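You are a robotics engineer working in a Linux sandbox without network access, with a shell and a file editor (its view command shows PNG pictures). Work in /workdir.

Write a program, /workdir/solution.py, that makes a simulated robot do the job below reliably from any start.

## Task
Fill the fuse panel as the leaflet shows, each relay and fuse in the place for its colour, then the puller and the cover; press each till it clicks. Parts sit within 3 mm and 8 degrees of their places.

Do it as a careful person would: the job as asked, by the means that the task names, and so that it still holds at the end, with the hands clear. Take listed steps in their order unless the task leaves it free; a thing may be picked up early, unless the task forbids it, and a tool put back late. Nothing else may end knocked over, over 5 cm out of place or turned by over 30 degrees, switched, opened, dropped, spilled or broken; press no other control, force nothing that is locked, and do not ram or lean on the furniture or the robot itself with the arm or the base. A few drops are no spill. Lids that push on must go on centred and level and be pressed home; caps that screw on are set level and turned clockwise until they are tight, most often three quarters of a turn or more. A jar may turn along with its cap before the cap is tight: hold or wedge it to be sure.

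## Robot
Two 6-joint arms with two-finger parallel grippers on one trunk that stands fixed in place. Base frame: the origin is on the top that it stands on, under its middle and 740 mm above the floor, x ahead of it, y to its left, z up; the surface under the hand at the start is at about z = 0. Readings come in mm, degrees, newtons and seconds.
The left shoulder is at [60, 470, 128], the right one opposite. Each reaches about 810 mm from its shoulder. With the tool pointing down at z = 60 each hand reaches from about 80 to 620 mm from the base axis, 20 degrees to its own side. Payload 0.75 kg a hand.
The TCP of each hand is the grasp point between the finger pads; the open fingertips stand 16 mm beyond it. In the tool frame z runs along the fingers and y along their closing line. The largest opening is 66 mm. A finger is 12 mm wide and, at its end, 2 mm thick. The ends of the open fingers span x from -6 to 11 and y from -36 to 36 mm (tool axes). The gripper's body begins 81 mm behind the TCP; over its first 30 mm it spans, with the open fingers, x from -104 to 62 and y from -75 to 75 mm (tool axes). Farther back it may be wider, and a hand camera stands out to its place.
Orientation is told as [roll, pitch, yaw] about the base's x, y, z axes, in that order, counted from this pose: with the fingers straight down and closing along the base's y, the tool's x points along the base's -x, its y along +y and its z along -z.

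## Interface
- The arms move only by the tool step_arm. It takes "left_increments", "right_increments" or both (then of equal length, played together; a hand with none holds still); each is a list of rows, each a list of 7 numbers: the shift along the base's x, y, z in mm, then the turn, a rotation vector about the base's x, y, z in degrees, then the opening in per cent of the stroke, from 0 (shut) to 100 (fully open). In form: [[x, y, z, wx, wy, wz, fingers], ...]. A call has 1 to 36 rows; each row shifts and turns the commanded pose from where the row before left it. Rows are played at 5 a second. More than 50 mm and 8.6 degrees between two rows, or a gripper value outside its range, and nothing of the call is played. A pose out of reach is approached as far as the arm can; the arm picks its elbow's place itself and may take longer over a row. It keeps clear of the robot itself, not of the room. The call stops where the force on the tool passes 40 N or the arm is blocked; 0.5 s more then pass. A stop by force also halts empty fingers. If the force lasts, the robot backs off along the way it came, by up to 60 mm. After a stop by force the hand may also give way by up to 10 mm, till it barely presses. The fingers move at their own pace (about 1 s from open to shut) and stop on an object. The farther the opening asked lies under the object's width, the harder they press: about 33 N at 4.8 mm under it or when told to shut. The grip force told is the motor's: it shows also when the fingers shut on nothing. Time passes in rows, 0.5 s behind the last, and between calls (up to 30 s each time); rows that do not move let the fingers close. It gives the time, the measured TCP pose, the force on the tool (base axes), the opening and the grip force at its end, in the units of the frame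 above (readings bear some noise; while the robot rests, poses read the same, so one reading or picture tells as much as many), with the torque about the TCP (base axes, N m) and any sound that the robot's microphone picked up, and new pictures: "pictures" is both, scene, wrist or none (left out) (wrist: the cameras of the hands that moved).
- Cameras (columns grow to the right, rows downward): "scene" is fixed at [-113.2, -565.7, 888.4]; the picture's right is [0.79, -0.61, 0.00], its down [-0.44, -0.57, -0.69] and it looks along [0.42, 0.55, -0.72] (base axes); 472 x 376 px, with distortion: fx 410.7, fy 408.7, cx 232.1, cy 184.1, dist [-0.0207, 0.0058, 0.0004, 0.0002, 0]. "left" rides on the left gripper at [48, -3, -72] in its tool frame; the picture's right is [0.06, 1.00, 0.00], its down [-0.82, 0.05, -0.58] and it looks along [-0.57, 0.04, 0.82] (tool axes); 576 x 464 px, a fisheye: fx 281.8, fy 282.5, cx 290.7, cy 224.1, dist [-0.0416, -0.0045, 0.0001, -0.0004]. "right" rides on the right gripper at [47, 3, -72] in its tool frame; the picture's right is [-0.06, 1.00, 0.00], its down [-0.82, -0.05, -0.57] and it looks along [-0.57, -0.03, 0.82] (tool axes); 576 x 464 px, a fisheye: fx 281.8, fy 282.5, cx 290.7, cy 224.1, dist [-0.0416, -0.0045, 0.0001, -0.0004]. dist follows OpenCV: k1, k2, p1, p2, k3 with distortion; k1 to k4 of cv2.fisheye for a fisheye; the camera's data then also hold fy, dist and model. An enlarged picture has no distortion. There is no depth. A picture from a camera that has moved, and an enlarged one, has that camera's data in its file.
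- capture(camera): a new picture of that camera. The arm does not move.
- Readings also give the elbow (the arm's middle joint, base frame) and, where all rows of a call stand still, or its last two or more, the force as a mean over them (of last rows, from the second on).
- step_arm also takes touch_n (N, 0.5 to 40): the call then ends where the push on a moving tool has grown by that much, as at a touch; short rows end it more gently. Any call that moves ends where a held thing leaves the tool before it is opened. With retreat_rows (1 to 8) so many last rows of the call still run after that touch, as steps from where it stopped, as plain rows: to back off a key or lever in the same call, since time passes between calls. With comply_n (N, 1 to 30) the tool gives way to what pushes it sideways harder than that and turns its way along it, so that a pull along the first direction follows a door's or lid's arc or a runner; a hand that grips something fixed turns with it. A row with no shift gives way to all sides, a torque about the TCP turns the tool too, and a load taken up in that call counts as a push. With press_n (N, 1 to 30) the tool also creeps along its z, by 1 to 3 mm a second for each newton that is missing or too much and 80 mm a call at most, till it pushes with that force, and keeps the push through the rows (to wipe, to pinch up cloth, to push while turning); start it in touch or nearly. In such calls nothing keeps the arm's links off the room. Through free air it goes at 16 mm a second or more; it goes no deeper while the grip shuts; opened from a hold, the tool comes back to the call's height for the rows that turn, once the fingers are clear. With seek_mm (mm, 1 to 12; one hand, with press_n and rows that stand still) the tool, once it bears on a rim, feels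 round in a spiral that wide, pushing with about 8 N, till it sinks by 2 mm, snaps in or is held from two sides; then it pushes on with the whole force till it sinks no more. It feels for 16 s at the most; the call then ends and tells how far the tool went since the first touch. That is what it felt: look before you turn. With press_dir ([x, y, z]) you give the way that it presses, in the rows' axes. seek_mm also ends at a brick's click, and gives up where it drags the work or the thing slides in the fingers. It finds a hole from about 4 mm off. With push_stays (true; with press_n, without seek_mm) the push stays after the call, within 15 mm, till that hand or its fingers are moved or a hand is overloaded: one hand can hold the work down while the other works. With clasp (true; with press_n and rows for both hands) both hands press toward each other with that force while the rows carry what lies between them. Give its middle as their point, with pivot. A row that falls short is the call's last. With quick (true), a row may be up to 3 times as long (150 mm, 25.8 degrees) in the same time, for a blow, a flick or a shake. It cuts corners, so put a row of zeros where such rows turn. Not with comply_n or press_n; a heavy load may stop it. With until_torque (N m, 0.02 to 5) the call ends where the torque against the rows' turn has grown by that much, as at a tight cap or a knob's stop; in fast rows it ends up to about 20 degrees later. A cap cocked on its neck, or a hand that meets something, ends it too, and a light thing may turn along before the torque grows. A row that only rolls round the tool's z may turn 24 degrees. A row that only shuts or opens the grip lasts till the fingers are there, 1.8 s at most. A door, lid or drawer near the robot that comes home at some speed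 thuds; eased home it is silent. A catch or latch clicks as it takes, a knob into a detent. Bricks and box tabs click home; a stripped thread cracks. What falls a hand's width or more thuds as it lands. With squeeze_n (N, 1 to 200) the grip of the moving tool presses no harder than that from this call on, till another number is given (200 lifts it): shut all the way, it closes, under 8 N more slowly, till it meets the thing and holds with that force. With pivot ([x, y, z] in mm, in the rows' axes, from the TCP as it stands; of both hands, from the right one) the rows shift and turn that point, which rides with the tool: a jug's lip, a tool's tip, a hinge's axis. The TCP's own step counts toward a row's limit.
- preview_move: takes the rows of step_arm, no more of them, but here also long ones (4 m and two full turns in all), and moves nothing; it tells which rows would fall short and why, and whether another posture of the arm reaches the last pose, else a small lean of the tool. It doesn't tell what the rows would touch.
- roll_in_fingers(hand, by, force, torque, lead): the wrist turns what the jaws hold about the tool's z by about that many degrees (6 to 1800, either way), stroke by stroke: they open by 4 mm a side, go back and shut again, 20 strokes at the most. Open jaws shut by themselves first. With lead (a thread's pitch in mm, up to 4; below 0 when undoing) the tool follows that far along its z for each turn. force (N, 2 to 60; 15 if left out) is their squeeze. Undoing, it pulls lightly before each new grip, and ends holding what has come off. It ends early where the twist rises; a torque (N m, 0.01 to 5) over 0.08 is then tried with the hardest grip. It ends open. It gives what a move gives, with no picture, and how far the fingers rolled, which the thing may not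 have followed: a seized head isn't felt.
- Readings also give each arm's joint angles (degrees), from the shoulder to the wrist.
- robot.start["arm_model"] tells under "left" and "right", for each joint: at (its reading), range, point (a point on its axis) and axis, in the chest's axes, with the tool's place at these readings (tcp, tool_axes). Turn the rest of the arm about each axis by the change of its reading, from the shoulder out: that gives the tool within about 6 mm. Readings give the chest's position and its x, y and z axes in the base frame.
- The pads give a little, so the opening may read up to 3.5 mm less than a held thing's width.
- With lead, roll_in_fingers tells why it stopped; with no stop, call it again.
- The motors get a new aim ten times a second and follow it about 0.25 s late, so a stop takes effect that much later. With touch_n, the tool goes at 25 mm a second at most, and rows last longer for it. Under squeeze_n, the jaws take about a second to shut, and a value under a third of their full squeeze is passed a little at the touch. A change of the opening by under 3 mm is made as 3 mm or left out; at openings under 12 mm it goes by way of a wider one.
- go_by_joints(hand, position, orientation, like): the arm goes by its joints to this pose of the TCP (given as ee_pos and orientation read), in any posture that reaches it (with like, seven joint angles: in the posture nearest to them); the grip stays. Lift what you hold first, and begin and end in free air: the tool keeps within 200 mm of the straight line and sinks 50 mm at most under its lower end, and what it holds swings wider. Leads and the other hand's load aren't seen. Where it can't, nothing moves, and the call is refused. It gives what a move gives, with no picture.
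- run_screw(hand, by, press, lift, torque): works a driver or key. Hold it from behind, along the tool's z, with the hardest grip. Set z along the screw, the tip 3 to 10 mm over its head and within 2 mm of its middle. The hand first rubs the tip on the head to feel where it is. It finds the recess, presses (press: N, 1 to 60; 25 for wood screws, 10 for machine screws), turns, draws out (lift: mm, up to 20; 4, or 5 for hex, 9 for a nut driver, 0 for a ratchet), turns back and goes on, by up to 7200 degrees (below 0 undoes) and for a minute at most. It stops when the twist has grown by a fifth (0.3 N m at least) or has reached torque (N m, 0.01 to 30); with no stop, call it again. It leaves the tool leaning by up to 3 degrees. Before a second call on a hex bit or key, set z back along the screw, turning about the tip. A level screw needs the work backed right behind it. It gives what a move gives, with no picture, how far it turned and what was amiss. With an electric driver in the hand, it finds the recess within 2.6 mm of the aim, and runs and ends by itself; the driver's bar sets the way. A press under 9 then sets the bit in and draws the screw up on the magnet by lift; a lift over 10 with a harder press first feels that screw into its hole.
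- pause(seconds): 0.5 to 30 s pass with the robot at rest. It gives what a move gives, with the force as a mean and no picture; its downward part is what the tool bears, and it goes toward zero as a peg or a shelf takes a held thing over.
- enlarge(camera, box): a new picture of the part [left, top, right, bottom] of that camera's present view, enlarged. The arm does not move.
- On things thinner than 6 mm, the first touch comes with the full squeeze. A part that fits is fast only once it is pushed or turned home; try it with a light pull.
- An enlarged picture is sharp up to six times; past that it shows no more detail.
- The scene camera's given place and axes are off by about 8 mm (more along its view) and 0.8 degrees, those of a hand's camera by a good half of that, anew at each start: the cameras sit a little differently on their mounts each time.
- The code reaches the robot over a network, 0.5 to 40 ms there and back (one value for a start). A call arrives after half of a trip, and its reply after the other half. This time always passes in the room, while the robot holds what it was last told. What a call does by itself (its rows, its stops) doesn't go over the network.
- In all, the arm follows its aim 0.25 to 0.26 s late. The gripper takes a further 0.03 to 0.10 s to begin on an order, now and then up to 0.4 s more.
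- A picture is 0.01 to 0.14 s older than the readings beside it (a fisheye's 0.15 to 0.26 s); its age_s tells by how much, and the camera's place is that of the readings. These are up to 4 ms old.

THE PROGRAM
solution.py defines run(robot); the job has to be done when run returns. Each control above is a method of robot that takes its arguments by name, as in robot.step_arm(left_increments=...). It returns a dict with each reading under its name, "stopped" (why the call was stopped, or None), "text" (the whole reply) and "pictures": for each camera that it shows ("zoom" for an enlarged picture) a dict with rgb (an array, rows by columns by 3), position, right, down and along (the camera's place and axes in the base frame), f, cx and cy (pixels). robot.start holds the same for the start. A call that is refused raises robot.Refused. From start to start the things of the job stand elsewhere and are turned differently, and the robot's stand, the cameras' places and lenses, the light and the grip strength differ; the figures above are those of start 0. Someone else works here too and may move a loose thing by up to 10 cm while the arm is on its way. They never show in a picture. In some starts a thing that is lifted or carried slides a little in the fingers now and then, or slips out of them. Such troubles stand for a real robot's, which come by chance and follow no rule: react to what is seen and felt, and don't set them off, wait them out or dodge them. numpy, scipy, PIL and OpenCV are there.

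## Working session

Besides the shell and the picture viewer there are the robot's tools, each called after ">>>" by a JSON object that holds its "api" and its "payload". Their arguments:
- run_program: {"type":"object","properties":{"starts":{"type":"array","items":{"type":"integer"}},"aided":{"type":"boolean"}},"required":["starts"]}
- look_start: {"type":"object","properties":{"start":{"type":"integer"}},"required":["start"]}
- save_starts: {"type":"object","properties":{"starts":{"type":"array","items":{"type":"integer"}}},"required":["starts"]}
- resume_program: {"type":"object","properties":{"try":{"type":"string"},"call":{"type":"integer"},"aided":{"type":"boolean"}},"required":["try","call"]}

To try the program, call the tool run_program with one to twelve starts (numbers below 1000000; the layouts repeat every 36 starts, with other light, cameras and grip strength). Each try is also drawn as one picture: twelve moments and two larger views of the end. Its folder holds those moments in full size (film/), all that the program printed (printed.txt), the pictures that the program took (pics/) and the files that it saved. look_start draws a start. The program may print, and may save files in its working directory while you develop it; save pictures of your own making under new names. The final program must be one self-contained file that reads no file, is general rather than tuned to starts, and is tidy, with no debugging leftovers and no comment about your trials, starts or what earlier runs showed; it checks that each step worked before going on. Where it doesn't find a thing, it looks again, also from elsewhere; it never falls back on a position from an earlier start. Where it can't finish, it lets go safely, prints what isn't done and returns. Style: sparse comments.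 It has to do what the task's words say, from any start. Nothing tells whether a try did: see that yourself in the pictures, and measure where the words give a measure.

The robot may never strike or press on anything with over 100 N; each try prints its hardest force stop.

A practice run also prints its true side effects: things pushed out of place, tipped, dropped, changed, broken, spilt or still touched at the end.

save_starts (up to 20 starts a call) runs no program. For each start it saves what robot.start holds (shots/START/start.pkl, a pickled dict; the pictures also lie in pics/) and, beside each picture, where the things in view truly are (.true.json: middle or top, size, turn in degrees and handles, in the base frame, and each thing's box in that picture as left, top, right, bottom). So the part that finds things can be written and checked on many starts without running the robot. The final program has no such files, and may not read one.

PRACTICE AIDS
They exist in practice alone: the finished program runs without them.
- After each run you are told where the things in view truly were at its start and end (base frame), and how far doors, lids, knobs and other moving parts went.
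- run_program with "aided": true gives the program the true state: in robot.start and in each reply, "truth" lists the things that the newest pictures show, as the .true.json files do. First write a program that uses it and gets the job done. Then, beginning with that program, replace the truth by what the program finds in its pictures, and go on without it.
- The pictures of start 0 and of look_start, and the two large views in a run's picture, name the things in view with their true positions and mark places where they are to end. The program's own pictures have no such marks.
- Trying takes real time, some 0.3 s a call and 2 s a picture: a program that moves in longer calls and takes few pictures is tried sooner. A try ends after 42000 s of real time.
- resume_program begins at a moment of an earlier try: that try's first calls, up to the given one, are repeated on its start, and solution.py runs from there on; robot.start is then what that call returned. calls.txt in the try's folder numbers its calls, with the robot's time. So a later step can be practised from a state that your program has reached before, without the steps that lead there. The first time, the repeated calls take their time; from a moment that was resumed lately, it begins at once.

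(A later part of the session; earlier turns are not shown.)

```bash
cd /workdir && cat src/30_shapes.py src/50_scene.py src/55_map.py
```

```text
# ---------------------------------------------------------------- shapes

FINGER = np.array([  # corners of the finger on the tool's +y side, with the jaws shut
    [8.1, 0, 16], [-1.9, 0, 16], [8.1, 1.7, 16], [-1.9, 1.7, 16], [16.6, 23, -29], [-18, 23, -29],
    [17.5, 4.5, -35], [-25.5, 5.5, -50], [-25.5, 26, -50]])
KNUCKLE = np.array([[x, y, z] for x, z in ((17.5, -35), (29, -44), (28, -56), (21, -76), (-21, -76), (-25.5, -50))
                    for y in (4.5, 26)])
FINGER_PLANES = [np.unique(ConvexHull(p).equations.round(4), axis=0) for p in (FINGER, KNUCKLE)]
PALM = [box((-37, 32), 150, (-97, -75)), box((-113, -37), 48, (-137, -85)), box((32, 64), 24, (-93, -68)),
        box((-37, 35), 80, (-225, -97))]


def finger_solids(opening):
    return [(planes @ shift(y=-opening / 2)) * [1, side, 1, 1] for planes in FINGER_PLANES for side in (1, -1)]


def finger_shape(opening):
    shape = Shape()
    for side in (-1, 1):
        def at(x, y, z):
            return x, side * (y + opening / 2), z
        inner, near, outer, far = -side * EY, unit([1, 0, .19]), unit([0, side, .48]), unit([-1, 0, .36])
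        shape.line(at(8.1, 1.7, 16), at(13.74, 16, -14), near, outer, 1)
        shape.line(at(-1.9, 0, 16), at(-16.3, 4.1, -24), inner, far, 1.5)
        shape.line(at(8.1, 0, 16), at(-1.9, 0, 16), inner, EZ, 0.7)
        shape.line(at(8.1, 0, 16), at(8.1, 1.7, 16), near, EZ, 0.3)
        shape.line(at(8.1, 0, 16), at(15.6, 4.55, -24), inner, near, 2, weight=0.3)
    return shape


PLATE, LEDGE, DECK, SOCKET_TOP = 6.3, 24.3, 32.8, 45.3
FUSE_COLOURS = ('orange', 'yellow', 'blue', 'green', 'red', 'yellow', 'orange', 'green')
SOCKETS = ([('cube', colour, 28, y) for colour, y in (('black', 72.5), ('grey', 33.5), ('black', -6.5))]
           + [('slim', 'purple', 28, -38), ('slim', 'teal', 28, -63)]
           + [('fuse', colour, -26, 77 - 22 * i) for i, colour in enumerate(FUSE_COLOURS)]
           + [('puller', 'white', 28, -85)])
SOCKET_SIZE = {'cube': (32, 32), 'slim': (27, 18.5), 'fuse': (34, 13), 'puller': (19.8, 14)}


def panel_shape():
    """Origin on the bench under its middle, x towards the relays, y towards the first socket."""
    shape = Shape()
    for kind, _, x, y in SOCKETS:
        shape.add(box(*SOCKET_SIZE[kind], (DECK, SOCKET_TOP)) + [x, y, 0], 3.5, sides=False, foot=False,
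                  bright=int(kind != 'puller'), weight=0.3 if kind == 'puller' else 1)
        if kind == 'fuse':
            shape.mark((-59.2, -46.9), (y - 9.67, y + 9.67), DECK, 3.5, weight=1.5)
    shape.add(box(126, 194, (LEDGE, DECK)), 8, 1, weight=0.3, sides=False, foot=False)
    shape.add(box(133, 203, (PLATE, LEDGE)), 8, 1, weight=0.3, foot=False)
    shape.add(box(132, 251.7, (0, PLATE)), 8, weight=0.4, sides=False, foot=False)
    return shape


HEIGHT = {'cube': 26.0, 'slim': 26.0, 'fuse': 21.6, 'puller': 42.0, 'cover': 75.7}
BODY = {'cube': box(28, 28, (0, 26)), 'slim': box(23, 15.3, (0, 26)), 'fuse': box(29.2, 7.7, (0, 21.6)),
        'puller': box(13, 8, (0, 42))}
KEYED = {'cube': ((-12.6, -9.4), (-13, 13)), 'slim': ((-10.2, -7.4), (-6.4, 6.4))}  # the stripe on a relay's top
BLADE = 11.5
BLADES = {  # middle, and size along x and y
    'cube': ((8.7, 0, 0.8, 6.4), (-7.2, 0, 6.4, 0.8), (0, 8.7, 6.4, 0.8), (0, -8.7, 6.4, 0.8)),
    'slim': ((7.3, 0, 0.8, 6.4), (0.5, 0, 0.8, 6.4), (-7, 4.3, 4.8, 0.8), (-7, -4.3, 4.8, 0.8)),
    'fuse': ((8.15, 0, 8.1, 0.8), (-8.15, 0, 8.1, 0.8)), 'puller': ()}


def part_shape(kind, step=1.2):
    """Origin in the middle of the body's foot; seated, its axes are the panel's."""
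    shape = Shape()
    if kind == 'fuse':
        shape.add(box(29.2, 7.7, (0, 18)), step, 0.5, rim=False)
        shape.add(box(29.2, 8.9, (18, 21.6)), step, 0.5)
    elif kind == 'puller':
        shape.add(box(13, 8, (24, 42)), 1, 1, foot=False)
        shape.points[np.abs(shape.points[:, 3]) < 0.5, 13] *= 0.3  # the ribbed sides make poor edges
        for side in (-1, 1):
            shape.add(box((3.5 * side, 6.5 * side), 8, (0, 24)), step, 0.5, rim=False, foot=False)
            shape.line([-3.5, 4 * side, 24], [3.5, 4 * side, 24], -EZ, side * EY, 0.6, 1, 1.5)
            shape.line([6.5 * side, -4, 0], [6.5 * side, 4, 0], -EZ, side * EX, 0.6, 0.5, 2)
            for face in (-1, 1):
                shape.line([3.7 * side, 4 * face, 0], [6.3 * side, 4 * face, 0], -EZ, face * EY, 0.3, 0.5, 2)
    else:
        shape.add(BODY[kind], step, 1)
    if kind in KEYED:
        shape.mark(*KEYED[kind], HEIGHT[kind], step, bright=0)
    for x, y, wide, deep in BLADES[kind]:
        shape.add(box(wide, deep, (1.5 - BLADE, 0)) + [x, y, 0], step * 1.5, weight=0.5, rim=False, foot=False)
        along = EX * (wide > deep) + EY * (wide < deep)
        tip, half, face = np.array([x, y, -BLADE]), along * (max(wide, deep) / 2 - 1.3), np.cross(along, EZ)
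        for side in (face, -face):
            shape.line(tip - half + 0.2 * side, tip + half + 0.2 * side, -EZ, side, step, weight=0.5)
    return shape


def plain_shape(b, step, radius):
    shape = Shape()
    shape.add(b, step, radius)
    return shape


HANDLE = box(15.7, 69.8, (58.2, 75.4))


def cover_shape():
    """The inner edge of its foot shows through the top."""
    shape = plain_shape(box(132, 202, (0, 58.2)), 4, 1)
    shape.solids.clear()
    shape.mark((-63.3, 63.3), (-98.4, 98.4), 0, 4)
    shape.add(HANDLE, 1.5, 1)
    return shape


SHAPES = dict({kind: part_shape(kind) for kind in BODY}, panel=panel_shape(), cover=cover_shape(),
              carrier=plain_shape(box(168, 100, (0, 16)), 4, 0))
BARE = {kind: plain_shape(b, 1.2, 0.5 if kind == 'fuse' else 1) for kind, b in BODY.items()}


class Thing:
    """One that is not sure is only a patch of its colour so far."""

    def __init__(self, kind, colour, at, sure=True):
        self.kind, self.colour, self.at, self.sure, self.shape = kind, colour, at, sure, SHAPES[kind]
        self.merit, self.fresh, self.sights, self.shunned = 0.0, False, [], []

    def __str__(self):
        return f'{self.colour} {self.kind}'

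    def blocks(self):
        if not self.sure:
            return [(shift(*self.middle()), box(36, 36, HEIGHT[self.kind] + 4))]
        return [(self.at, b) for b in self.shape.boxes]

    def middle(self):
        return apply(self.at, BODY.get(self.kind, self.shape.boxes[0]).mean(0))


# ---------------------------------------------------------------- colours

BENCH = np.array([172.0, 138.0, 95.0])
HUES = {  # hue, its tolerance, least saturation; with the picture balanced on the bench's colour
    'red': (357, 13, 0.25), 'yellow': (56, 13, 0.25), 'green': (128, 26, 0.18),
    'teal': (180, 18, 0.3), 'blue': (218, 16, 0.45), 'purple': (275, 25, 0.22)}


def hsv(rgb):
    return cv2.cvtColor(np.asarray(rgb, np.float32) / 255, cv2.COLOR_RGB2HSV).transpose(2, 0, 1)


def bench_gain(rgb):
    hue, sat, value = hsv(rgb)
    wood = (hue > 15) & (hue < 48) & (sat > 0.3) & (sat < 0.7) & (value > 0.25)
    return BENCH / np.median(rgb[wood], 0) if wood.mean() > 0.02 else np.ones(3)


def ramp(x, low, high):
    return np.clip((x - low) / (high - low), 0, 1)


def likeness(view, colour):
    """From 0 to 1 for each pixel."""
    hue, sat, value = view.tones
    if colour == 'wood':
        return ramp(np.abs(hue - 35), 12, 9) * ramp(sat * value, 0.13, 0.17) * ramp(np.abs(sat - 0.48), 0.23, 0.18) * ramp(value, 0.26, 0.32)
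    if colour == 'black':
        return ramp(value, 0.52, 0.44) * ramp(sat * value, 0.11, 0.07)
    if colour == 'grey':
        return ramp(value, 0.28, 0.38) * ramp(sat, 0.22, 0.14)
    if colour == 'white':
        return ramp(value, 0.55, 0.65) * ramp(sat, 0.28, 0.2)
    if colour == 'orange':
        hue = hue - 14 * np.maximum(ramp(sat, 0.6, 1), (view.rgb[..., 0] > 250) * ramp(sat, 0.5, 0.56) * (hue > 24))
        return ramp(hue, 6, 10) * ramp(hue, 30, 27) * ramp(sat, 0.25, 0.35) * ramp(value, 0.2, 0.3)
    centre, tolerance, least = HUES[colour]
    off = np.abs((hue - centre + 180) % 360 - 180)
    return ramp(off, 1.3 * tolerance, 0.8 * tolerance) * ramp(sat, least - 0.06, least + 0.06) * ramp(value, 0.12, 0.2)


def blobs(weights, least):
    count, _, stats, centres = cv2.connectedComponentsWithStats((weights > 0.5).astype(np.uint8))
    return centres[1:][stats[1:, 4] >= least].reshape(-1, 2)


# ---------------------------------------------------------------- the panel as the yardstick for both arms

def align(view, points, pixels, guess, cov):
    """The pose near the guess that puts these points on these pixels, and its uncertainty."""
    at, info = guess, np.linalg.inv(cov)
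    for _ in range(6):
        now = view.project(apply(at, points)).ravel()
        jac = np.array([view.project(apply(at @ from_twist(d), points)).ravel() - now for d in np.eye(6) * 1e-4]).T / 1e-4
        normal = jac.T @ jac / 4 + info
        at = at @ from_twist(np.linalg.solve(normal, jac.T @ (pixels.ravel() - now) / 4 - info @ twist(inv(guess) @ at)))
    return at, np.linalg.inv(normal)


def sway(tool, at, mm, degrees):
    """The uncertainty of a thing's pose that comes of the tool's."""
    carry = adjoint(inv(at) @ tool)
    return carry @ spread(mm, degrees) @ carry.T


def spot_panel(view, tool):
    """A first pose of the panel, from its row of coloured labels."""
    labels = np.array([[-53, y, DECK] for kind, _, _, y in SOCKETS if kind == 'fuse'])
    pixels = {c: blobs(cv2.GaussianBlur(likeness(view, c), (0, 0), 1.2) * 1.3, 8) for c in set(FUSE_COLOURS)}
    places = {c: view.ground(p, DECK) for c, p in pixels.items()}
    best = []
    for (i, a), (j, b) in itertools.combinations(enumerate(FUSE_COLOURS), 2):
        for p, q in itertools.product(places[a], places[b]) if j - i in (2, 3, 4) else ():
            if abs(np.linalg.norm(p - q) / 22 / (j - i) - 1) < 0.25:
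                gaps = [np.linalg.norm(places[c] - p - (q - p) * (k - i) / (j - i), axis=1) for k, c in enumerate(FUSE_COLOURS)]
                matches = [(k, g.argmin()) for k, g in enumerate(gaps) if len(g) and g.min() < 6]
                if len(matches) > len(best):
                    r = axes(EZ, np.cross(p - q, EZ))
                    best, guess = matches, pose(r, p - r @ labels[i])
    if len(best) < 5:
        return None
    return align(view, labels[[k for k, _ in best]], np.array([pixels[FUSE_COLOURS[k]][n] for k, n in best]),
                 guess, sway(tool, guess, 12, 3) + spread([20, 20, 0.1], [0.1, 0.1, 5]))


def calibrate(arms, sights, panel):
    """Sets the joint offsets that explain the sights of the panel, and gives its pose."""
    prior = np.r_[np.tile([1, 1.2, 1.5, 2.5, 1.2, 3], 2) * DEG, 200, 200, 1]
    for _ in range(3):
        normal = np.diag(prior ** -2.0)
        pull = -normal @ np.r_[arms[0].offsets, arms[1].offsets, 0, 0, 0]
        for arm, q, tool, cov in sights:
            seen, model = panel @ tool, arm.chain(q + arm.offsets)[0]
            miss = np.r_[seen[:3, 3] - model[:3, 3], rotvec(seen[:3, :3] @ model[:3, :3].T)]
            carry = adjoint(shift(*-seen[:3, 3]) @ panel)
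            jac, k = np.zeros((6, 15)), 6 * arms.index(arm)
            jac[:, k:k + 6] = arm.jacobian(q + arm.offsets)
            jac[:, 12:] = -carry[:, [0, 1, 5]]
            info = np.linalg.inv(carry @ cov @ carry.T + spread(1.3, 0.35))
            normal += jac.T @ info @ jac
            pull += jac.T @ info @ miss
        d = np.linalg.solve(normal, pull)
        for k, arm in enumerate(arms):
            arm.offsets = arm.offsets + d[6 * k:6 * k + 6]
        panel = panel @ from_twist(np.r_[d[12:14], 0, 0, 0, d[14]])
    return panel


# ---------------------------------------------------------------- what stands in the way

CORNER, EXTENT, CELL = np.array([-80, -740]), np.array([840, 1520]), 4
LEAFLET_SLOPE = np.tan(60 * DEG)


def wireframe(vertices, step):
    """Points along the edges of a convex solid."""
    pairs = {pair for face in ConvexHull(vertices).simplices for pair in itertools.combinations(sorted(face), 2)}
    return np.concatenate([np.linspace(vertices[i], vertices[j], int(np.linalg.norm(vertices[i] - vertices[j]) / step) + 2)
                           for i, j in sorted(pairs)])


def thinned(points, step):
    return points[np.unique(np.rint(points / step), axis=0, return_index=True)[1]]


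CUBE_FRAME = wireframe(corners(box((0, 1), (0, 1), (0, 1))), 0.1)
FINGER_FRAMES = [wireframe(FINGER, 2), wireframe(KNUCKLE, 6)]
FINGER_POINTS = np.concatenate([thinned(FINGER_FRAMES[0][FINGER_FRAMES[0][:, 2] > -8], 1.5),
                                thinned(np.concatenate(FINGER_FRAMES), 6)])
PALM_POINTS = thinned(np.concatenate([wireframe(corners(b + [[-4], [4]]), 12) for b in PALM]), 9)
PALM_POINTS = PALM_POINTS[PALM_POINTS[:, 2] > -160]


def finger_points(opening, points=FINGER_POINTS):
    return np.concatenate([(points + [0, opening / 2, 0]) * [1, side, 1] for side in (1, -1)])


def hand_points(opening):
    return np.concatenate([finger_points(opening), PALM_POINTS])


def carried(tools, points):
    """The points as each of the poses holds them."""
    tools = np.asarray(tools, np.float32)
    return np.asarray(points, np.float32) @ tools[..., :3, :3].swapaxes(-1, -2) + tools[..., None, :3, 3]


def block_points(at, b):
    return apply(at, b[0] + CUBE_FRAME * (b[1] - b[0]))


def block_solids(blocks):
    return [box_planes(b) @ inv(at) for at, b in blocks]


def silhouette(view, clouds, grow=0):
    """The pixels that convex clouds of points cover."""
    mask = np.zeros(view.rgb.shape[:2], np.uint8)
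    for points in clouds:
        points = points[apply(inv(view.at), points)[:, 2] > 4]
        if len(points) > 2:
            hull = cv2.convexHull(np.clip(view.project(points) * 4, -30000, 30000).astype(np.int32))
            cv2.fillConvexPoly(mask, hull, 1, shift=2)
    return cv2.dilate(mask, np.ones((2 * grow + 1,) * 2, np.uint8)) > 0


def shade(view, blocks, grow=0.0):
    """The pixels that boxes cover, each grown by so many mm."""
    return silhouette(view, [block_points(at, b + [[-grow], [grow]]) for at, b in blocks])


def grid(z):
    x, y = np.meshgrid(*(c + np.arange(CELL / 2, e, CELL) for c, e in zip(CORNER, EXTENT)), indexing='ij')
    return np.stack([x, y, np.full_like(x, z)], -1)


def seen_on(view, image, points):
    """The image's values at the points, zero outside it."""
    pixels = view.project(points)
    col, row = np.moveaxis(np.clip(np.rint(pixels), 0, view.size - 1).astype(int), -1, 0)
    return image[row, col] * view.holds(pixels)


def square(cells):
    return np.ones((cells, cells), np.uint8)


class Clutter:
    """Heights of unknown things: a column ends where views show the bench or a known thing behind it."""

    LEVELS = np.array([0, 12, 24, 36, 50, 65, 80, 100, 130])

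    def __init__(self):
        self.clear, self.seen = np.zeros((2, len(self.LEVELS) - 1, *(EXTENT // CELL)), np.float32)

    def carve(self, view, blocks, weight=1):
        clear = (likeness(view, 'wood') > 0.5) | shade(view, blocks, 3)
        for k, z in enumerate(self.LEVELS[:-1]):
            state = seen_on(view, view.open * (1 + clear), grid(z + 1))
            self.clear[k] += weight * (state == 2)
            self.seen[k] += weight * (state > 0)

    def beyond(self):
        """Wide areas that are not bench: the floor, the leaflets, the robot's feet."""
        strange = cv2.blur((self.clear[0] <= 0.45 * self.seen[0]).astype(np.float32), (5, 5)) > 0.4
        return cv2.morphologyEx(strange.astype(np.uint8), cv2.MORPH_OPEN, square(31)) > 0

    def heights(self, shoulders):
        """The heights of tall things and of the bench's surroundings, and the cells that these take up."""
        beyond, cells = self.beyond(), grid(0)
        x = cells[..., 0]
        leaflet = beyond & (x > 440) & (~beyond & (x > 440) & (x < 480)).any(0)
        z = self.LEVELS[np.cumprod(self.clear <= 0.26 * self.seen, 0).sum(0)].astype(np.float32)
        z = cv2.morphologyEx(z * (cv2.dilate(beyond.astype(np.uint8), square(5)) == 0), cv2.MORPH_OPEN, square(3))
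        z *= cv2.dilate(cv2.erode((z >= 65).astype(np.uint8), square(5)), square(13))
        outside = cv2.erode(beyond.astype(np.uint8), square(41)) > 0
        z = np.select([leaflet, outside, beyond], [np.cumsum(leaflet, 0) * CELL * LEAFLET_SLOPE, 600, 55], z)
        foot = np.min([np.linalg.norm((cells - p)[..., :2], axis=-1) for p in shoulders], 0)
        mast = np.linalg.norm(cells, axis=-1)
        z = np.select([foot < 75, foot < 102, foot < 125, mast < 50, (mast < 75) | (x < 20)], [200, 25, 0, 600, 0], z)
        taken = np.pad((z > 0)[1:-1, 1:-1], 1, constant_values=True) | (x < 10)
        z = cv2.dilate(z.astype(np.float32), square(3))
        return [np.kron(a, np.ones((CELL, CELL))).astype(np.float32) for a in (z, taken)]


class Relief:
    """Heights over the bench in cells of 1 mm, from boxes set on a ground."""

    def __init__(self, blocks, ground=None):
        self.z, self.widened = np.zeros(EXTENT, np.float32) if ground is None else ground.copy(), {}
        for at, b in blocks:
            ends = apply(at, corners(b))[:, :2] - CORNER
            (i0, j0), (i1, j1) = np.clip([ends.min(0), ends.max(0) + 1], 0, EXTENT).astype(int)
            x, y = np.arange(i0, i1)[:, None] + CORNER[0] + 0.5, np.arange(j0, j1) + CORNER[1] + 0.5
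            low, high = -1e3, 1e3
            for a, b_, c, d in box_planes(b) @ inv(at):
                z = -(a * x + b_ * y + d) / (c if abs(c) > 1e-6 else 1e-6)
                low, high = (low, np.minimum(high, z)) if c > -1e-6 else (np.maximum(low, z), high)
            self.z[i0:i1, j0:j1] = np.maximum(self.z[i0:i1, j0:j1], np.where(high > low, high, 0))

    def under(self, points, margin=0):
        """The greatest height within the margin of each point."""
        if margin not in self.widened:
            disc = cv2.getStructuringElement(cv2.MORPH_ELLIPSE, (2 * margin + 1,) * 2)
            self.widened[margin] = cv2.dilate(self.z, disc if margin < 8 else square(2 * margin + 1))
        i = np.clip((points[..., 0] - CORNER[0]).astype(np.int32), 0, EXTENT[0] - 1)
        j = np.clip((points[..., 1] - CORNER[1]).astype(np.int32), 0, EXTENT[1] - 1)
        return self.widened[margin][i, j]

    def gap(self, points, margin=0):
        """The least height of each cloud of points over what lies within the margin."""
        return (points[..., 2] - self.under(points, margin)).min(-1)
```

```bash
cd /workdir && cat src/70_plan.py src/75_grasp.py; cat tools/replay.py tools/sub.py
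```

```text
# ---------------------------------------------------------------- planning

SIGHT = unit([-np.tan(8 * DEG), 0, 1])  # in the tool's axes: the middle of what the fingers leave in view


def upright(x, y, z, heading=0, slant=0):
    """The tool pointing down, or slanted towards its heading."""
    return pose(about(2, heading * DEG) @ about(1, -slant * DEG) @ DOWN, (x, y, z))


def vantage(arm, target, distance, relief, unlike=()):
    """A pose for a close look at a point, unlike the lines of sight used before, and its cost."""
    headings, slants = np.array(list(itertools.product(range(-180, 180, 15), (0, 10, 20, 30, 40)))).T
    tools = np.tile(np.eye(4), (len(slants), 1, 1))
    tools[:, :3, :3] = about(2, headings * DEG) @ about(1, -slants * DEG) @ DOWN
    tools[:, :3, 3] = target - tools[:, :3, :3] @ (arm.mount[:3, 3] + distance * SIGHT)
    sights = tools[:, :3, :3] @ SIGHT
    ray = target + [0, 0, 3] - sights[:, None] * np.arange(25, 100, 4)[:, None]
    cost = slants / 10 + np.abs(headings) / 60 + 3 * (relief.gap(ray, 8) < 0)
    cost += np.maximum(6 - arm.room(tools), 0) * 4 + 50 * (relief.gap(carried(tools, hand_points(FULL_OPENING)), 12) < 10)
    for sight in unlike:
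        cost += 12 * ramp(lean(sights, sight), 25, 10)
    return tools[cost.argmin()], cost.min()


def route(arm, tool, relief, points):
    """A joint path to a pose that keeps the points, which ride with the tool, above all things."""
    goal, here, options = arm.solve(tool), arm.true(), []
    least = min(arm.room_at(goal), arm.room_at(arm.q), 2) - 2
    for floor in (0, 70, 110, 140, 180, 220)[2 * (np.linalg.norm((tool - here)[:2, 3]) > 70):]:
        up, over = (raised(arm, t, floor) for t in (here, tool))
        for middle in (arm.swing(over, up), arm.line(arm.true(over), 26, up)):
            if np.abs(np.diff([up, *middle], axis=0)).max() > 15 * DEG:
                continue
            rise = arm.line(arm.true(up)) if np.abs(up - arm.q).max() > 0.1 * DEG else np.zeros((0, 6))
            sink = arm.line(tool, 20, over) if np.abs(over - goal).max() > 0.1 * DEG else np.zeros((0, 6))
            tools = arm.true(np.array([up, *middle]))
            away = np.minimum(*(np.linalg.norm(tools[:, :2, 3] - t[:2, 3], axis=1) for t in (here, tool)))
            clouds = carried(tools, points)
            spare = np.where(away > 25, relief.gap(clouds, 14) - 22, relief.gap(clouds, 5) - 6).min()
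            spare = min(spare, 10 * (arm.room_at(middle).min() - least))
            options.append((spare, np.concatenate([rise, middle, sink])))
            if spare >= 0:
                return options[-1][1]
    return max(options, key=lambda option: option[0])[1] if options else arm.swing(goal)


def raised(arm, tool, floor):
    """Joint angles for the pose lifted towards a height, as far as the arm has room."""
    lifts = np.linspace(0, max(0, floor - tool[2, 3]), 12)
    q = arm.solve([shift(z=z) @ tool for z in lifts])
    room = arm.room_at(q)
    return q[np.cumprod(room >= min(room[0], 0)).sum() - 1]


# ---------------------------------------------------------------- grasps

TIP = np.array([3.1, 0, 16])  # between the fingertips, in the tool's axes
CONTACT = TIP - [0, 0, 5]
PAD = np.array([TIP + [x, 0, -z] for x in (-4, 0, 4) for z in np.arange(0.5, 10)])
TIP_POINTS = FINGER_POINTS[FINGER_POINTS[:, 2] > -32]
DEPTH = {'cube': 11, 'slim': 10, 'fuse': 12, 'puller': 18, 'cover': 14}  # of a grip from the top
SYMMETRIES = {kind: (0,) if kind in KEYED else (0, 180) for kind in HEIGHT}
HOVER = 50


def poses(r, p):
    out = np.zeros(np.broadcast_shapes(r.shape[:-2], p.shape[:-1]) + (4, 4))
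    out[..., :3, :3], out[..., :3, 3], out[..., 3, 3] = r, p, 1
    return out


def gripped_box(kind, axis):
    return HANDLE if kind == 'cover' else BODY[kind] - [[0, 0, BLADE * (axis == 2)], [0, 0, 0]]


class Hold:
    """A thing between an arm's fingers; at is its pose in the tool's frame."""

    def __init__(self, arm, thing, at):
        self.arm, self.thing, self.kind, self.at, self.origin = arm, thing, thing.kind, at, None

    def axis(self):
        return np.abs(self.at[1, :3]).argmax()

    def width(self):
        return np.ptp(gripped_box(self.kind, self.axis())[:, self.axis()])

    def points(self):
        return np.concatenate([block_points(self.at, b) for b in self.thing.shape.boxes])

    def pose(self):
        return self.arm.true() @ self.at

    def release(self):
        """The opening that just lets go."""
        return max(self.width() + 4, 13)


def grips(thing):
    """Tool poses in the thing's frame that come from above: closing axis, square pose, skewed pose, cost."""
    kind, top = thing.kind, HEIGHT[thing.kind]
    middles = [(axis, [0, 0, z], cost + 1.5 * axis * (kind == 'puller')) for axis in ((0,) if kind == 'cover' else (0, 1))
               for z, cost in ((top - DEPTH[kind] + 5, 0.3), (top / 2, 0.2), (6.5, 0))[:1 if kind == 'cover' else 3]]
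    if BLADES.get(kind):
        middles += [(2, [x, 0, (top - BLADE) / 2], 3) for x in ((-8.15, 8.15) if kind == 'fuse' else (0,))]
    skews = [(0, 0)] + [(yaw, roll) for yaw in (0, -15, 15) for roll in (0, -10, 10, -20, 20) if (yaw or roll) and kind in BODY]
    for (axis, middle, cost), angle, flip in itertools.product(middles, range(0, 360, 10), (1, -1)):
        y = flip * np.eye(3)[axis]
        z = about(axis, angle * DEG) @ np.eye(3)[axis - 1]
        square_on = np.c_[np.cross(y, z), y, z]
        for yaw, roll in skews if thing.at[2, :3] @ z < -0.45 else ():
            r = square_on @ about(2, yaw * DEG) @ about(0, roll * DEG)
            tilt = lean(thing.at[:3, :3] @ r[:, 2], -EZ)
            if tilt < 52:
                yield (axis, *(pose(m, middle - m @ CONTACT) for m in (square_on, r)),
                       cost + 0.03 * tilt + 0.08 * abs(yaw) + 0.1 * abs(roll))


def contact_share(kind, axis, grip):
    """How much of the worse pad meets its face."""
    b, shares = gripped_box(kind, axis), []
    pad, way = carried(grip, PAD), grip[:, None, :3, 1]
    for face in b[:, axis]:
        met = pad + way * ((face - pad[..., axis]) / way[..., axis])[..., None]
        shares.append(((met > b[0] - 0.01) & (met < b[1] + 0.01)).all(-1).mean(-1))
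    return np.minimum(*shares)


def free_grasps(thing, relief):
    """For each grip, the best depth and opening among the things around: square pose, skewed pose, opening, cost."""
    axis, square_on, skewed, cost = map(np.array, zip(*grips(thing)))
    way = np.abs(skewed[:, :3, 1])
    along = way[np.arange(len(way)), axis]
    width = np.array([np.ptp(gripped_box(thing.kind, k)[:, k]) for k in range(3)])[axis] / along + 14 * np.sqrt(1 - along.clip(0, 1) ** 2)
    best = [np.zeros(len(axis)), width, np.full(len(axis), np.inf)]
    for margin, penalty in ((5, 0), (3, 0.5), (2, 1.5), (1, 3)):
        tools, back = thing.at @ skewed, np.zeros(len(axis))
        apart_by = tools[:, None, :3, 1] * (width / 2 + margin)[:, None, None]
        points = np.concatenate([carried(tools, TIP_POINTS * [1, s, 1]) + s * apart_by for s in (1, -1)], 1)
        for _ in range(3):
            short = 0.7 - relief.gap(points - back[:, None, None] * tools[:, None, :3, 2], min(margin, 4))
            back += np.clip(short, 0, 20) / -tools[:, 2, 2]
        grip, share = skewed @ poses(np.eye(3), -back[:, None] * EZ), np.zeros(len(axis))
        for k in set(axis):
            share[axis == k] = contact_share(thing.kind, k, grip[axis == k])
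        total = np.where((short < 0.2) & (share > 0.15), cost + penalty + 5 * ramp(share, 0.6, 0.15), np.inf)
        best = np.where(total < best[2], [back, width + 2 * margin, total], best)
    back = poses(np.eye(3), -best[0][:, None] * EZ)
    return square_on @ back, skewed @ back, best[1], best[2]


def tightness(room):
    return np.where(room > 1, 3 * ramp(room, 9, 1), np.inf)


def seating(hold, seat, relief):
    """How an arm can put what it holds into its seat: cost, and the hold the right way round."""
    options = []
    for angle in SYMMETRIES[hold.kind]:
        at = hold.at @ turn(EZ, angle)
        tool = seat @ inv(at)
        room = min(hold.arm.room(tool), hold.arm.room(shift(z=40) @ tool) + 2)
        held, opened = (relief.gap(apply(tool, finger_points(opening))) for opening in (hold.width(), hold.release()))
        tilt, depth = lean(tool[:3, 2], -EZ), HEIGHT[hold.kind] - apply(inv(at), TIP)[2]
        cost = tightness(room) + 0.05 * tilt + 0.003 * lean(tool[:3, 0], -EX) + 0.6 * max(-1 - opened, 0)
        cost += 0.15 * max(abs(depth - DEPTH[hold.kind]) - 3, 0)
        free = held > -2.5 and relief.gap(apply(tool, PALM_POINTS), 6) > 4
        options.append((cost if free and tilt < 32 and hold.axis() < 2 and depth > 4 else np.inf, at))
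    return min(options, key=lambda option: option[0])


def hands_gap(relative, openings):
    """The room between two hands, the second standing at this pose in the frame of the first."""
    gaps = []
    for at, mine, theirs in ((relative, *openings), (inv(relative), *openings[::-1])):
        points = apply(at, hand_points(theirs))
        gaps += [(points @ planes[:, :3].T + planes[:, 3]).max(1).min()
                 for planes in finger_solids(mine) + [box_planes(b + [[-3], [3]]) for b in PALM]]
    return min(gaps)


MEETINGS = np.array(list(itertools.product((170, 210, 260, 320), (-40, 0, 40), (120, 170), (-20, 0, 20), (-30, -15, 0, 15, 30),
                                           range(-180, 180, 15))), float)  # x, y, z, yaw, roll, pitch


def meeting(hold, taker, seat, relief):
    """Where the other hand can take a part over by its top: cost, the part's pose, and that hand's hold."""
    giver, give, best = hold.arm, inv(hold.at), (np.inf, None, None)
    for x in (EX, -EX) if hold.axis() == 0 else (EY, -EY) if hold.axis() == 1 else ():
        r = axes(-EZ, x)
        take = pose(r, [0, 0, HEIGHT[hold.kind] - DEPTH[hold.kind]] - r @ TIP)
        taken = Hold(taker, hold.thing, inv(take))
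        after = seating(taken, seat, relief)[0]
        if after == np.inf or min(hands_gap(hold.at @ take @ shift(z=-back), (hold.width(), taken.width() + 10)) for back in (0, 15, 30)) < 1:
            continue
        left, right = (give[:3, 2], take[:3, 2])[::1 if giver.hand == 'left' else -1]
        frame = axes(right - left, left + right + 1e-3 * give[:3, 1])
        yaw, roll, pitch = MEETINGS[:, 3:].T * DEG
        places = poses(about(2, yaw) @ about(0, roll) @ about(1, pitch) @ axes(EY, -EZ) @ frame.T, MEETINGS[:, :3])
        room = np.min([arm.room(places @ grip @ shift(z=-back)) + back / 25
                       for arm, grip in ((giver, give), (taker, take)) for back in (0, 70)], 0)
        cost = after + tightness(room - 1) + np.abs(MEETINGS - [190, 0, 120, 0, 0, 0]) @ [0.006, 0.003, 0.004, 0.005, 0.005, 0.006]
        for k in np.argsort(cost)[:20]:
            points = np.concatenate([apply(places[k] @ grip, hand_points(50)) for grip in (give, take)])
            if cost[k] < best[0] and relief.gap(points, 12) > 25:
                best = cost[k], places[k], taken
    return best


def setting_down(hold, nexts, relief):
    """A free place to put a part for one of these arms to take it again: cost and the tool's pose."""
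    size = size_of(hold.kind)
    cells = grid(0)[::4, ::4].reshape(-1, 3)
    cells = cells[(cells[:, 0] > 110) & (cells[:, 0] < 480) & (np.abs(cells[:, 1]) < 340)]
    room = np.max([np.min([arm.room(poses(DOWN, cells + [0, 0, z])) for z in (15, 70)], 0) for arm in nexts], 0)
    price = tightness(room - 4) + np.linalg.norm(cells - [190, 0, 0], axis=1) / 200
    price += sum(cost * (relief.under(cells, margin) > 0) for margin, cost in ((26, 1e3), (34, 2), (42, 1), (52, 0.4)))
    cells, price = cells[np.argsort(price)[:40]], np.sort(price)[:40]
    rests = [r for r in QUARTER_TURNS if (r[0, 2] > 0 or r[0, 0] > 0 and r[2, 2]) and r[2] @ hold.at[2, :3] < -0.5]
    r = (about(2, np.arange(0, 360, 15) * DEG)[:, None] @ rests).reshape(-1, 3, 3)
    heights = np.abs(r[:, 2]) @ size / 2 + BLADE * bool(BLADES[hold.kind]) * (r[:, 2, 2] > 0.5)
    unsteady = 3 * ((heights > size.min() / 2 + 1.5) | (np.abs(r[:, 2, 2]) > 0.5))
    tools = poses(r, heights[:, None] * EZ) @ shift(*-BODY[hold.kind].mean(0)) @ inv(hold.at)
    drop = np.maximum(0.7 - carried(tools, hand_points(hold.width() + 8))[..., 2].min(1), 0)
    tilt = lean(tools[:, :3, 2], -EZ)
    tools = poses(np.eye(3), cells[:, None] + drop[:, None] * EZ) @ tools
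    room = np.minimum(hold.arm.room(tools), hold.arm.room(shift(z=HOVER) @ tools))
    cost = price[:, None] + tightness(room) + np.where(drop < 14, 0.02 * tilt + 0.2 * drop + unsteady, np.inf)
    for k in np.argsort(cost, None)[:30]:
        tool = tools.reshape(-1, 4, 4)[k]
        if cost.flat[k] < 100 and relief.gap(apply(tool, PALM_POINTS), 8) > 6:
            return cost.flat[k], tool
    return np.inf, None


def next_step(hold, other, seat, relief):
    """The best thing to do with what a hand holds: cost, name of the step, its plan. Without a seat, it is put aside."""
    arms, steps = (hold.arm, other), []
    if seat is not None:
        cost, at = seating(hold, seat, relief)
        steps.append((cost, 'seat', at))
    if seat is not None and hold.kind in BODY and steps[0][0] > 1:
        cost, *plan = meeting(hold, other, seat, relief)
        steps.append((cost + 1, 'hand over', plan))
    if hold.kind in BODY and min([step[0] for step in steps], default=np.inf) > 5.5:
        givers = [arm for arm, inserter in zip(arms, arms[::-1])
                  if seat is None or inserter.room(upright(*seat[:3, 3] + [0, 0, 60])) > 2]
        cost, tool = setting_down(hold, givers or arms, relief)
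        steps.append((cost + 5.5 * (seat is not None), 'set down', tool))
    return min(steps, key=lambda step: step[0])


def best_grasp(thing, arms, seat, relief, shunned=()):
    """The best way to take a thing for what is to come: the hold, the tool's pose in the thing's frame, the opening."""
    square_on, skewed, openings, cost = free_grasps(thing, relief)
    tools, best, known = thing.at @ skewed, (np.inf, None), {}
    rooms = [np.min([arm.room(t) for t in (tools, tools @ shift(z=-HOVER), shift(z=35) @ tools)], 0) for arm in arms]
    costs = cost + tightness(np.array(rooms))
    for tried in shunned:
        costs += 2.5 * (np.einsum('nij,ij->n', tools[:, :3, :3], tried[:3, :3]) > 2.9)
    for n, k in zip(*np.unravel_index(np.argsort(costs, None), costs.shape)):
        if costs[n, k] >= best[0] or len(known) > 60:
            break
        way = tools[k] @ np.array([shift(z=-back) for back in (0, 10, 25, HOVER)])
        if relief.gap(carried(way, finger_points(openings[k])), 1).min() < -0.5 or relief.gap(carried(way, PALM_POINTS), 6).min() < 4:
            continue
        hold, key = Hold(arms[n], thing, inv(square_on[k])), (n, *np.rint(square_on[k, :3] * [9, 9, 9, 0.3]).ravel())
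        if key not in known:
            known[key] = next_step(hold, arms[1 - n], seat, relief)[0]
        if costs[n, k] + known[key] < best[0]:
            best = costs[n, k] + known[key], (hold, skewed[k], openings[k])
    return best
exec(open('/workdir/tools/dev.py').read())
def scan(run, wanted):
    """call number -> (reply with the last readings, picture record); streams the log"""
    f=open(glob.glob(f'/workdir/runs/{run}*/log.pks')[0],'rb'); out={}; start=last=pickle.load(f)['reply']
    while len(out)<len(wanted):
        try: e=pickle.load(f)
        except Exception: break
        if 'left_ee_pos' in e['reply']: last=e['reply']
        if e['n'] in wanted: out[e['n']]=(last,e)
    return start,out
def arms_of(start,offsets=None):
    arms={h:Arm(start,h) for h in HANDS}
    for k,(h,arm) in enumerate(arms.items()):
        view=HandView(start['pictures'][h],arm); view.at=arm.mount
        fit=Fit(finger_shape(FULL_OPENING),np.eye(4),sway(arm.mount,np.eye(4),[3,3,5],[.3,.3,.5]),[view],floor=0.03)
        arm.mount=inv(fit.at)@arm.mount
        if offsets is not None: arm.offsets=np.array(offsets[k])*DEG
    return arms
def views(run,wanted,offsets=None):
    start,got=scan(run,set(wanted)); arms=arms_of(start,offsets); out={}
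    for n in wanted:
        last,e=got[n]; arm=arms[e['kw']['camera']]; arm.read(last); out[n]=HandView(list(e['reply']['pictures'].values())[0],arm)
    return out
def fits(run,keep):
    f=open(f'/workdir/runs/{run}/fits.pks','rb'); L=[]
    while True:
        try: L.append(pickle.load(f))
        except Exception: break
    L=[e for e in L if keep(e)]
    V=views(run,sorted({e['n'] for e in L}))
    import copy
    for e in L: e['view']=copy.copy(V[e['n']]); e['view'].at=e['cam']; e['run']=run
    return L
def tw(t): return twist(t)*[1,1,1,1/DEG,1/DEG,1/DEG]
exec(open('/workdir/tools/slim.py').read())
def sub(f,a,b):
    import glob
    f=glob.glob('/workdir/src/%s*'%f)[0] if '/' not in f else f
    s=open(f).read(); assert s.count(a)==1,(f,s.count(a),a); open(f,'w').write(s.replace(a,b))
def between(f,a,b,new):
    import glob
    f=glob.glob('/workdir/src/%s*'%f)[0] if '/' not in f else f
    s=open(f).read(); assert s.count(a)==1,(f,s.count(a),a); i=s.index(a); j=s.index(b,i); open(f,'w').write(s[:i]+new+s[j:])
```

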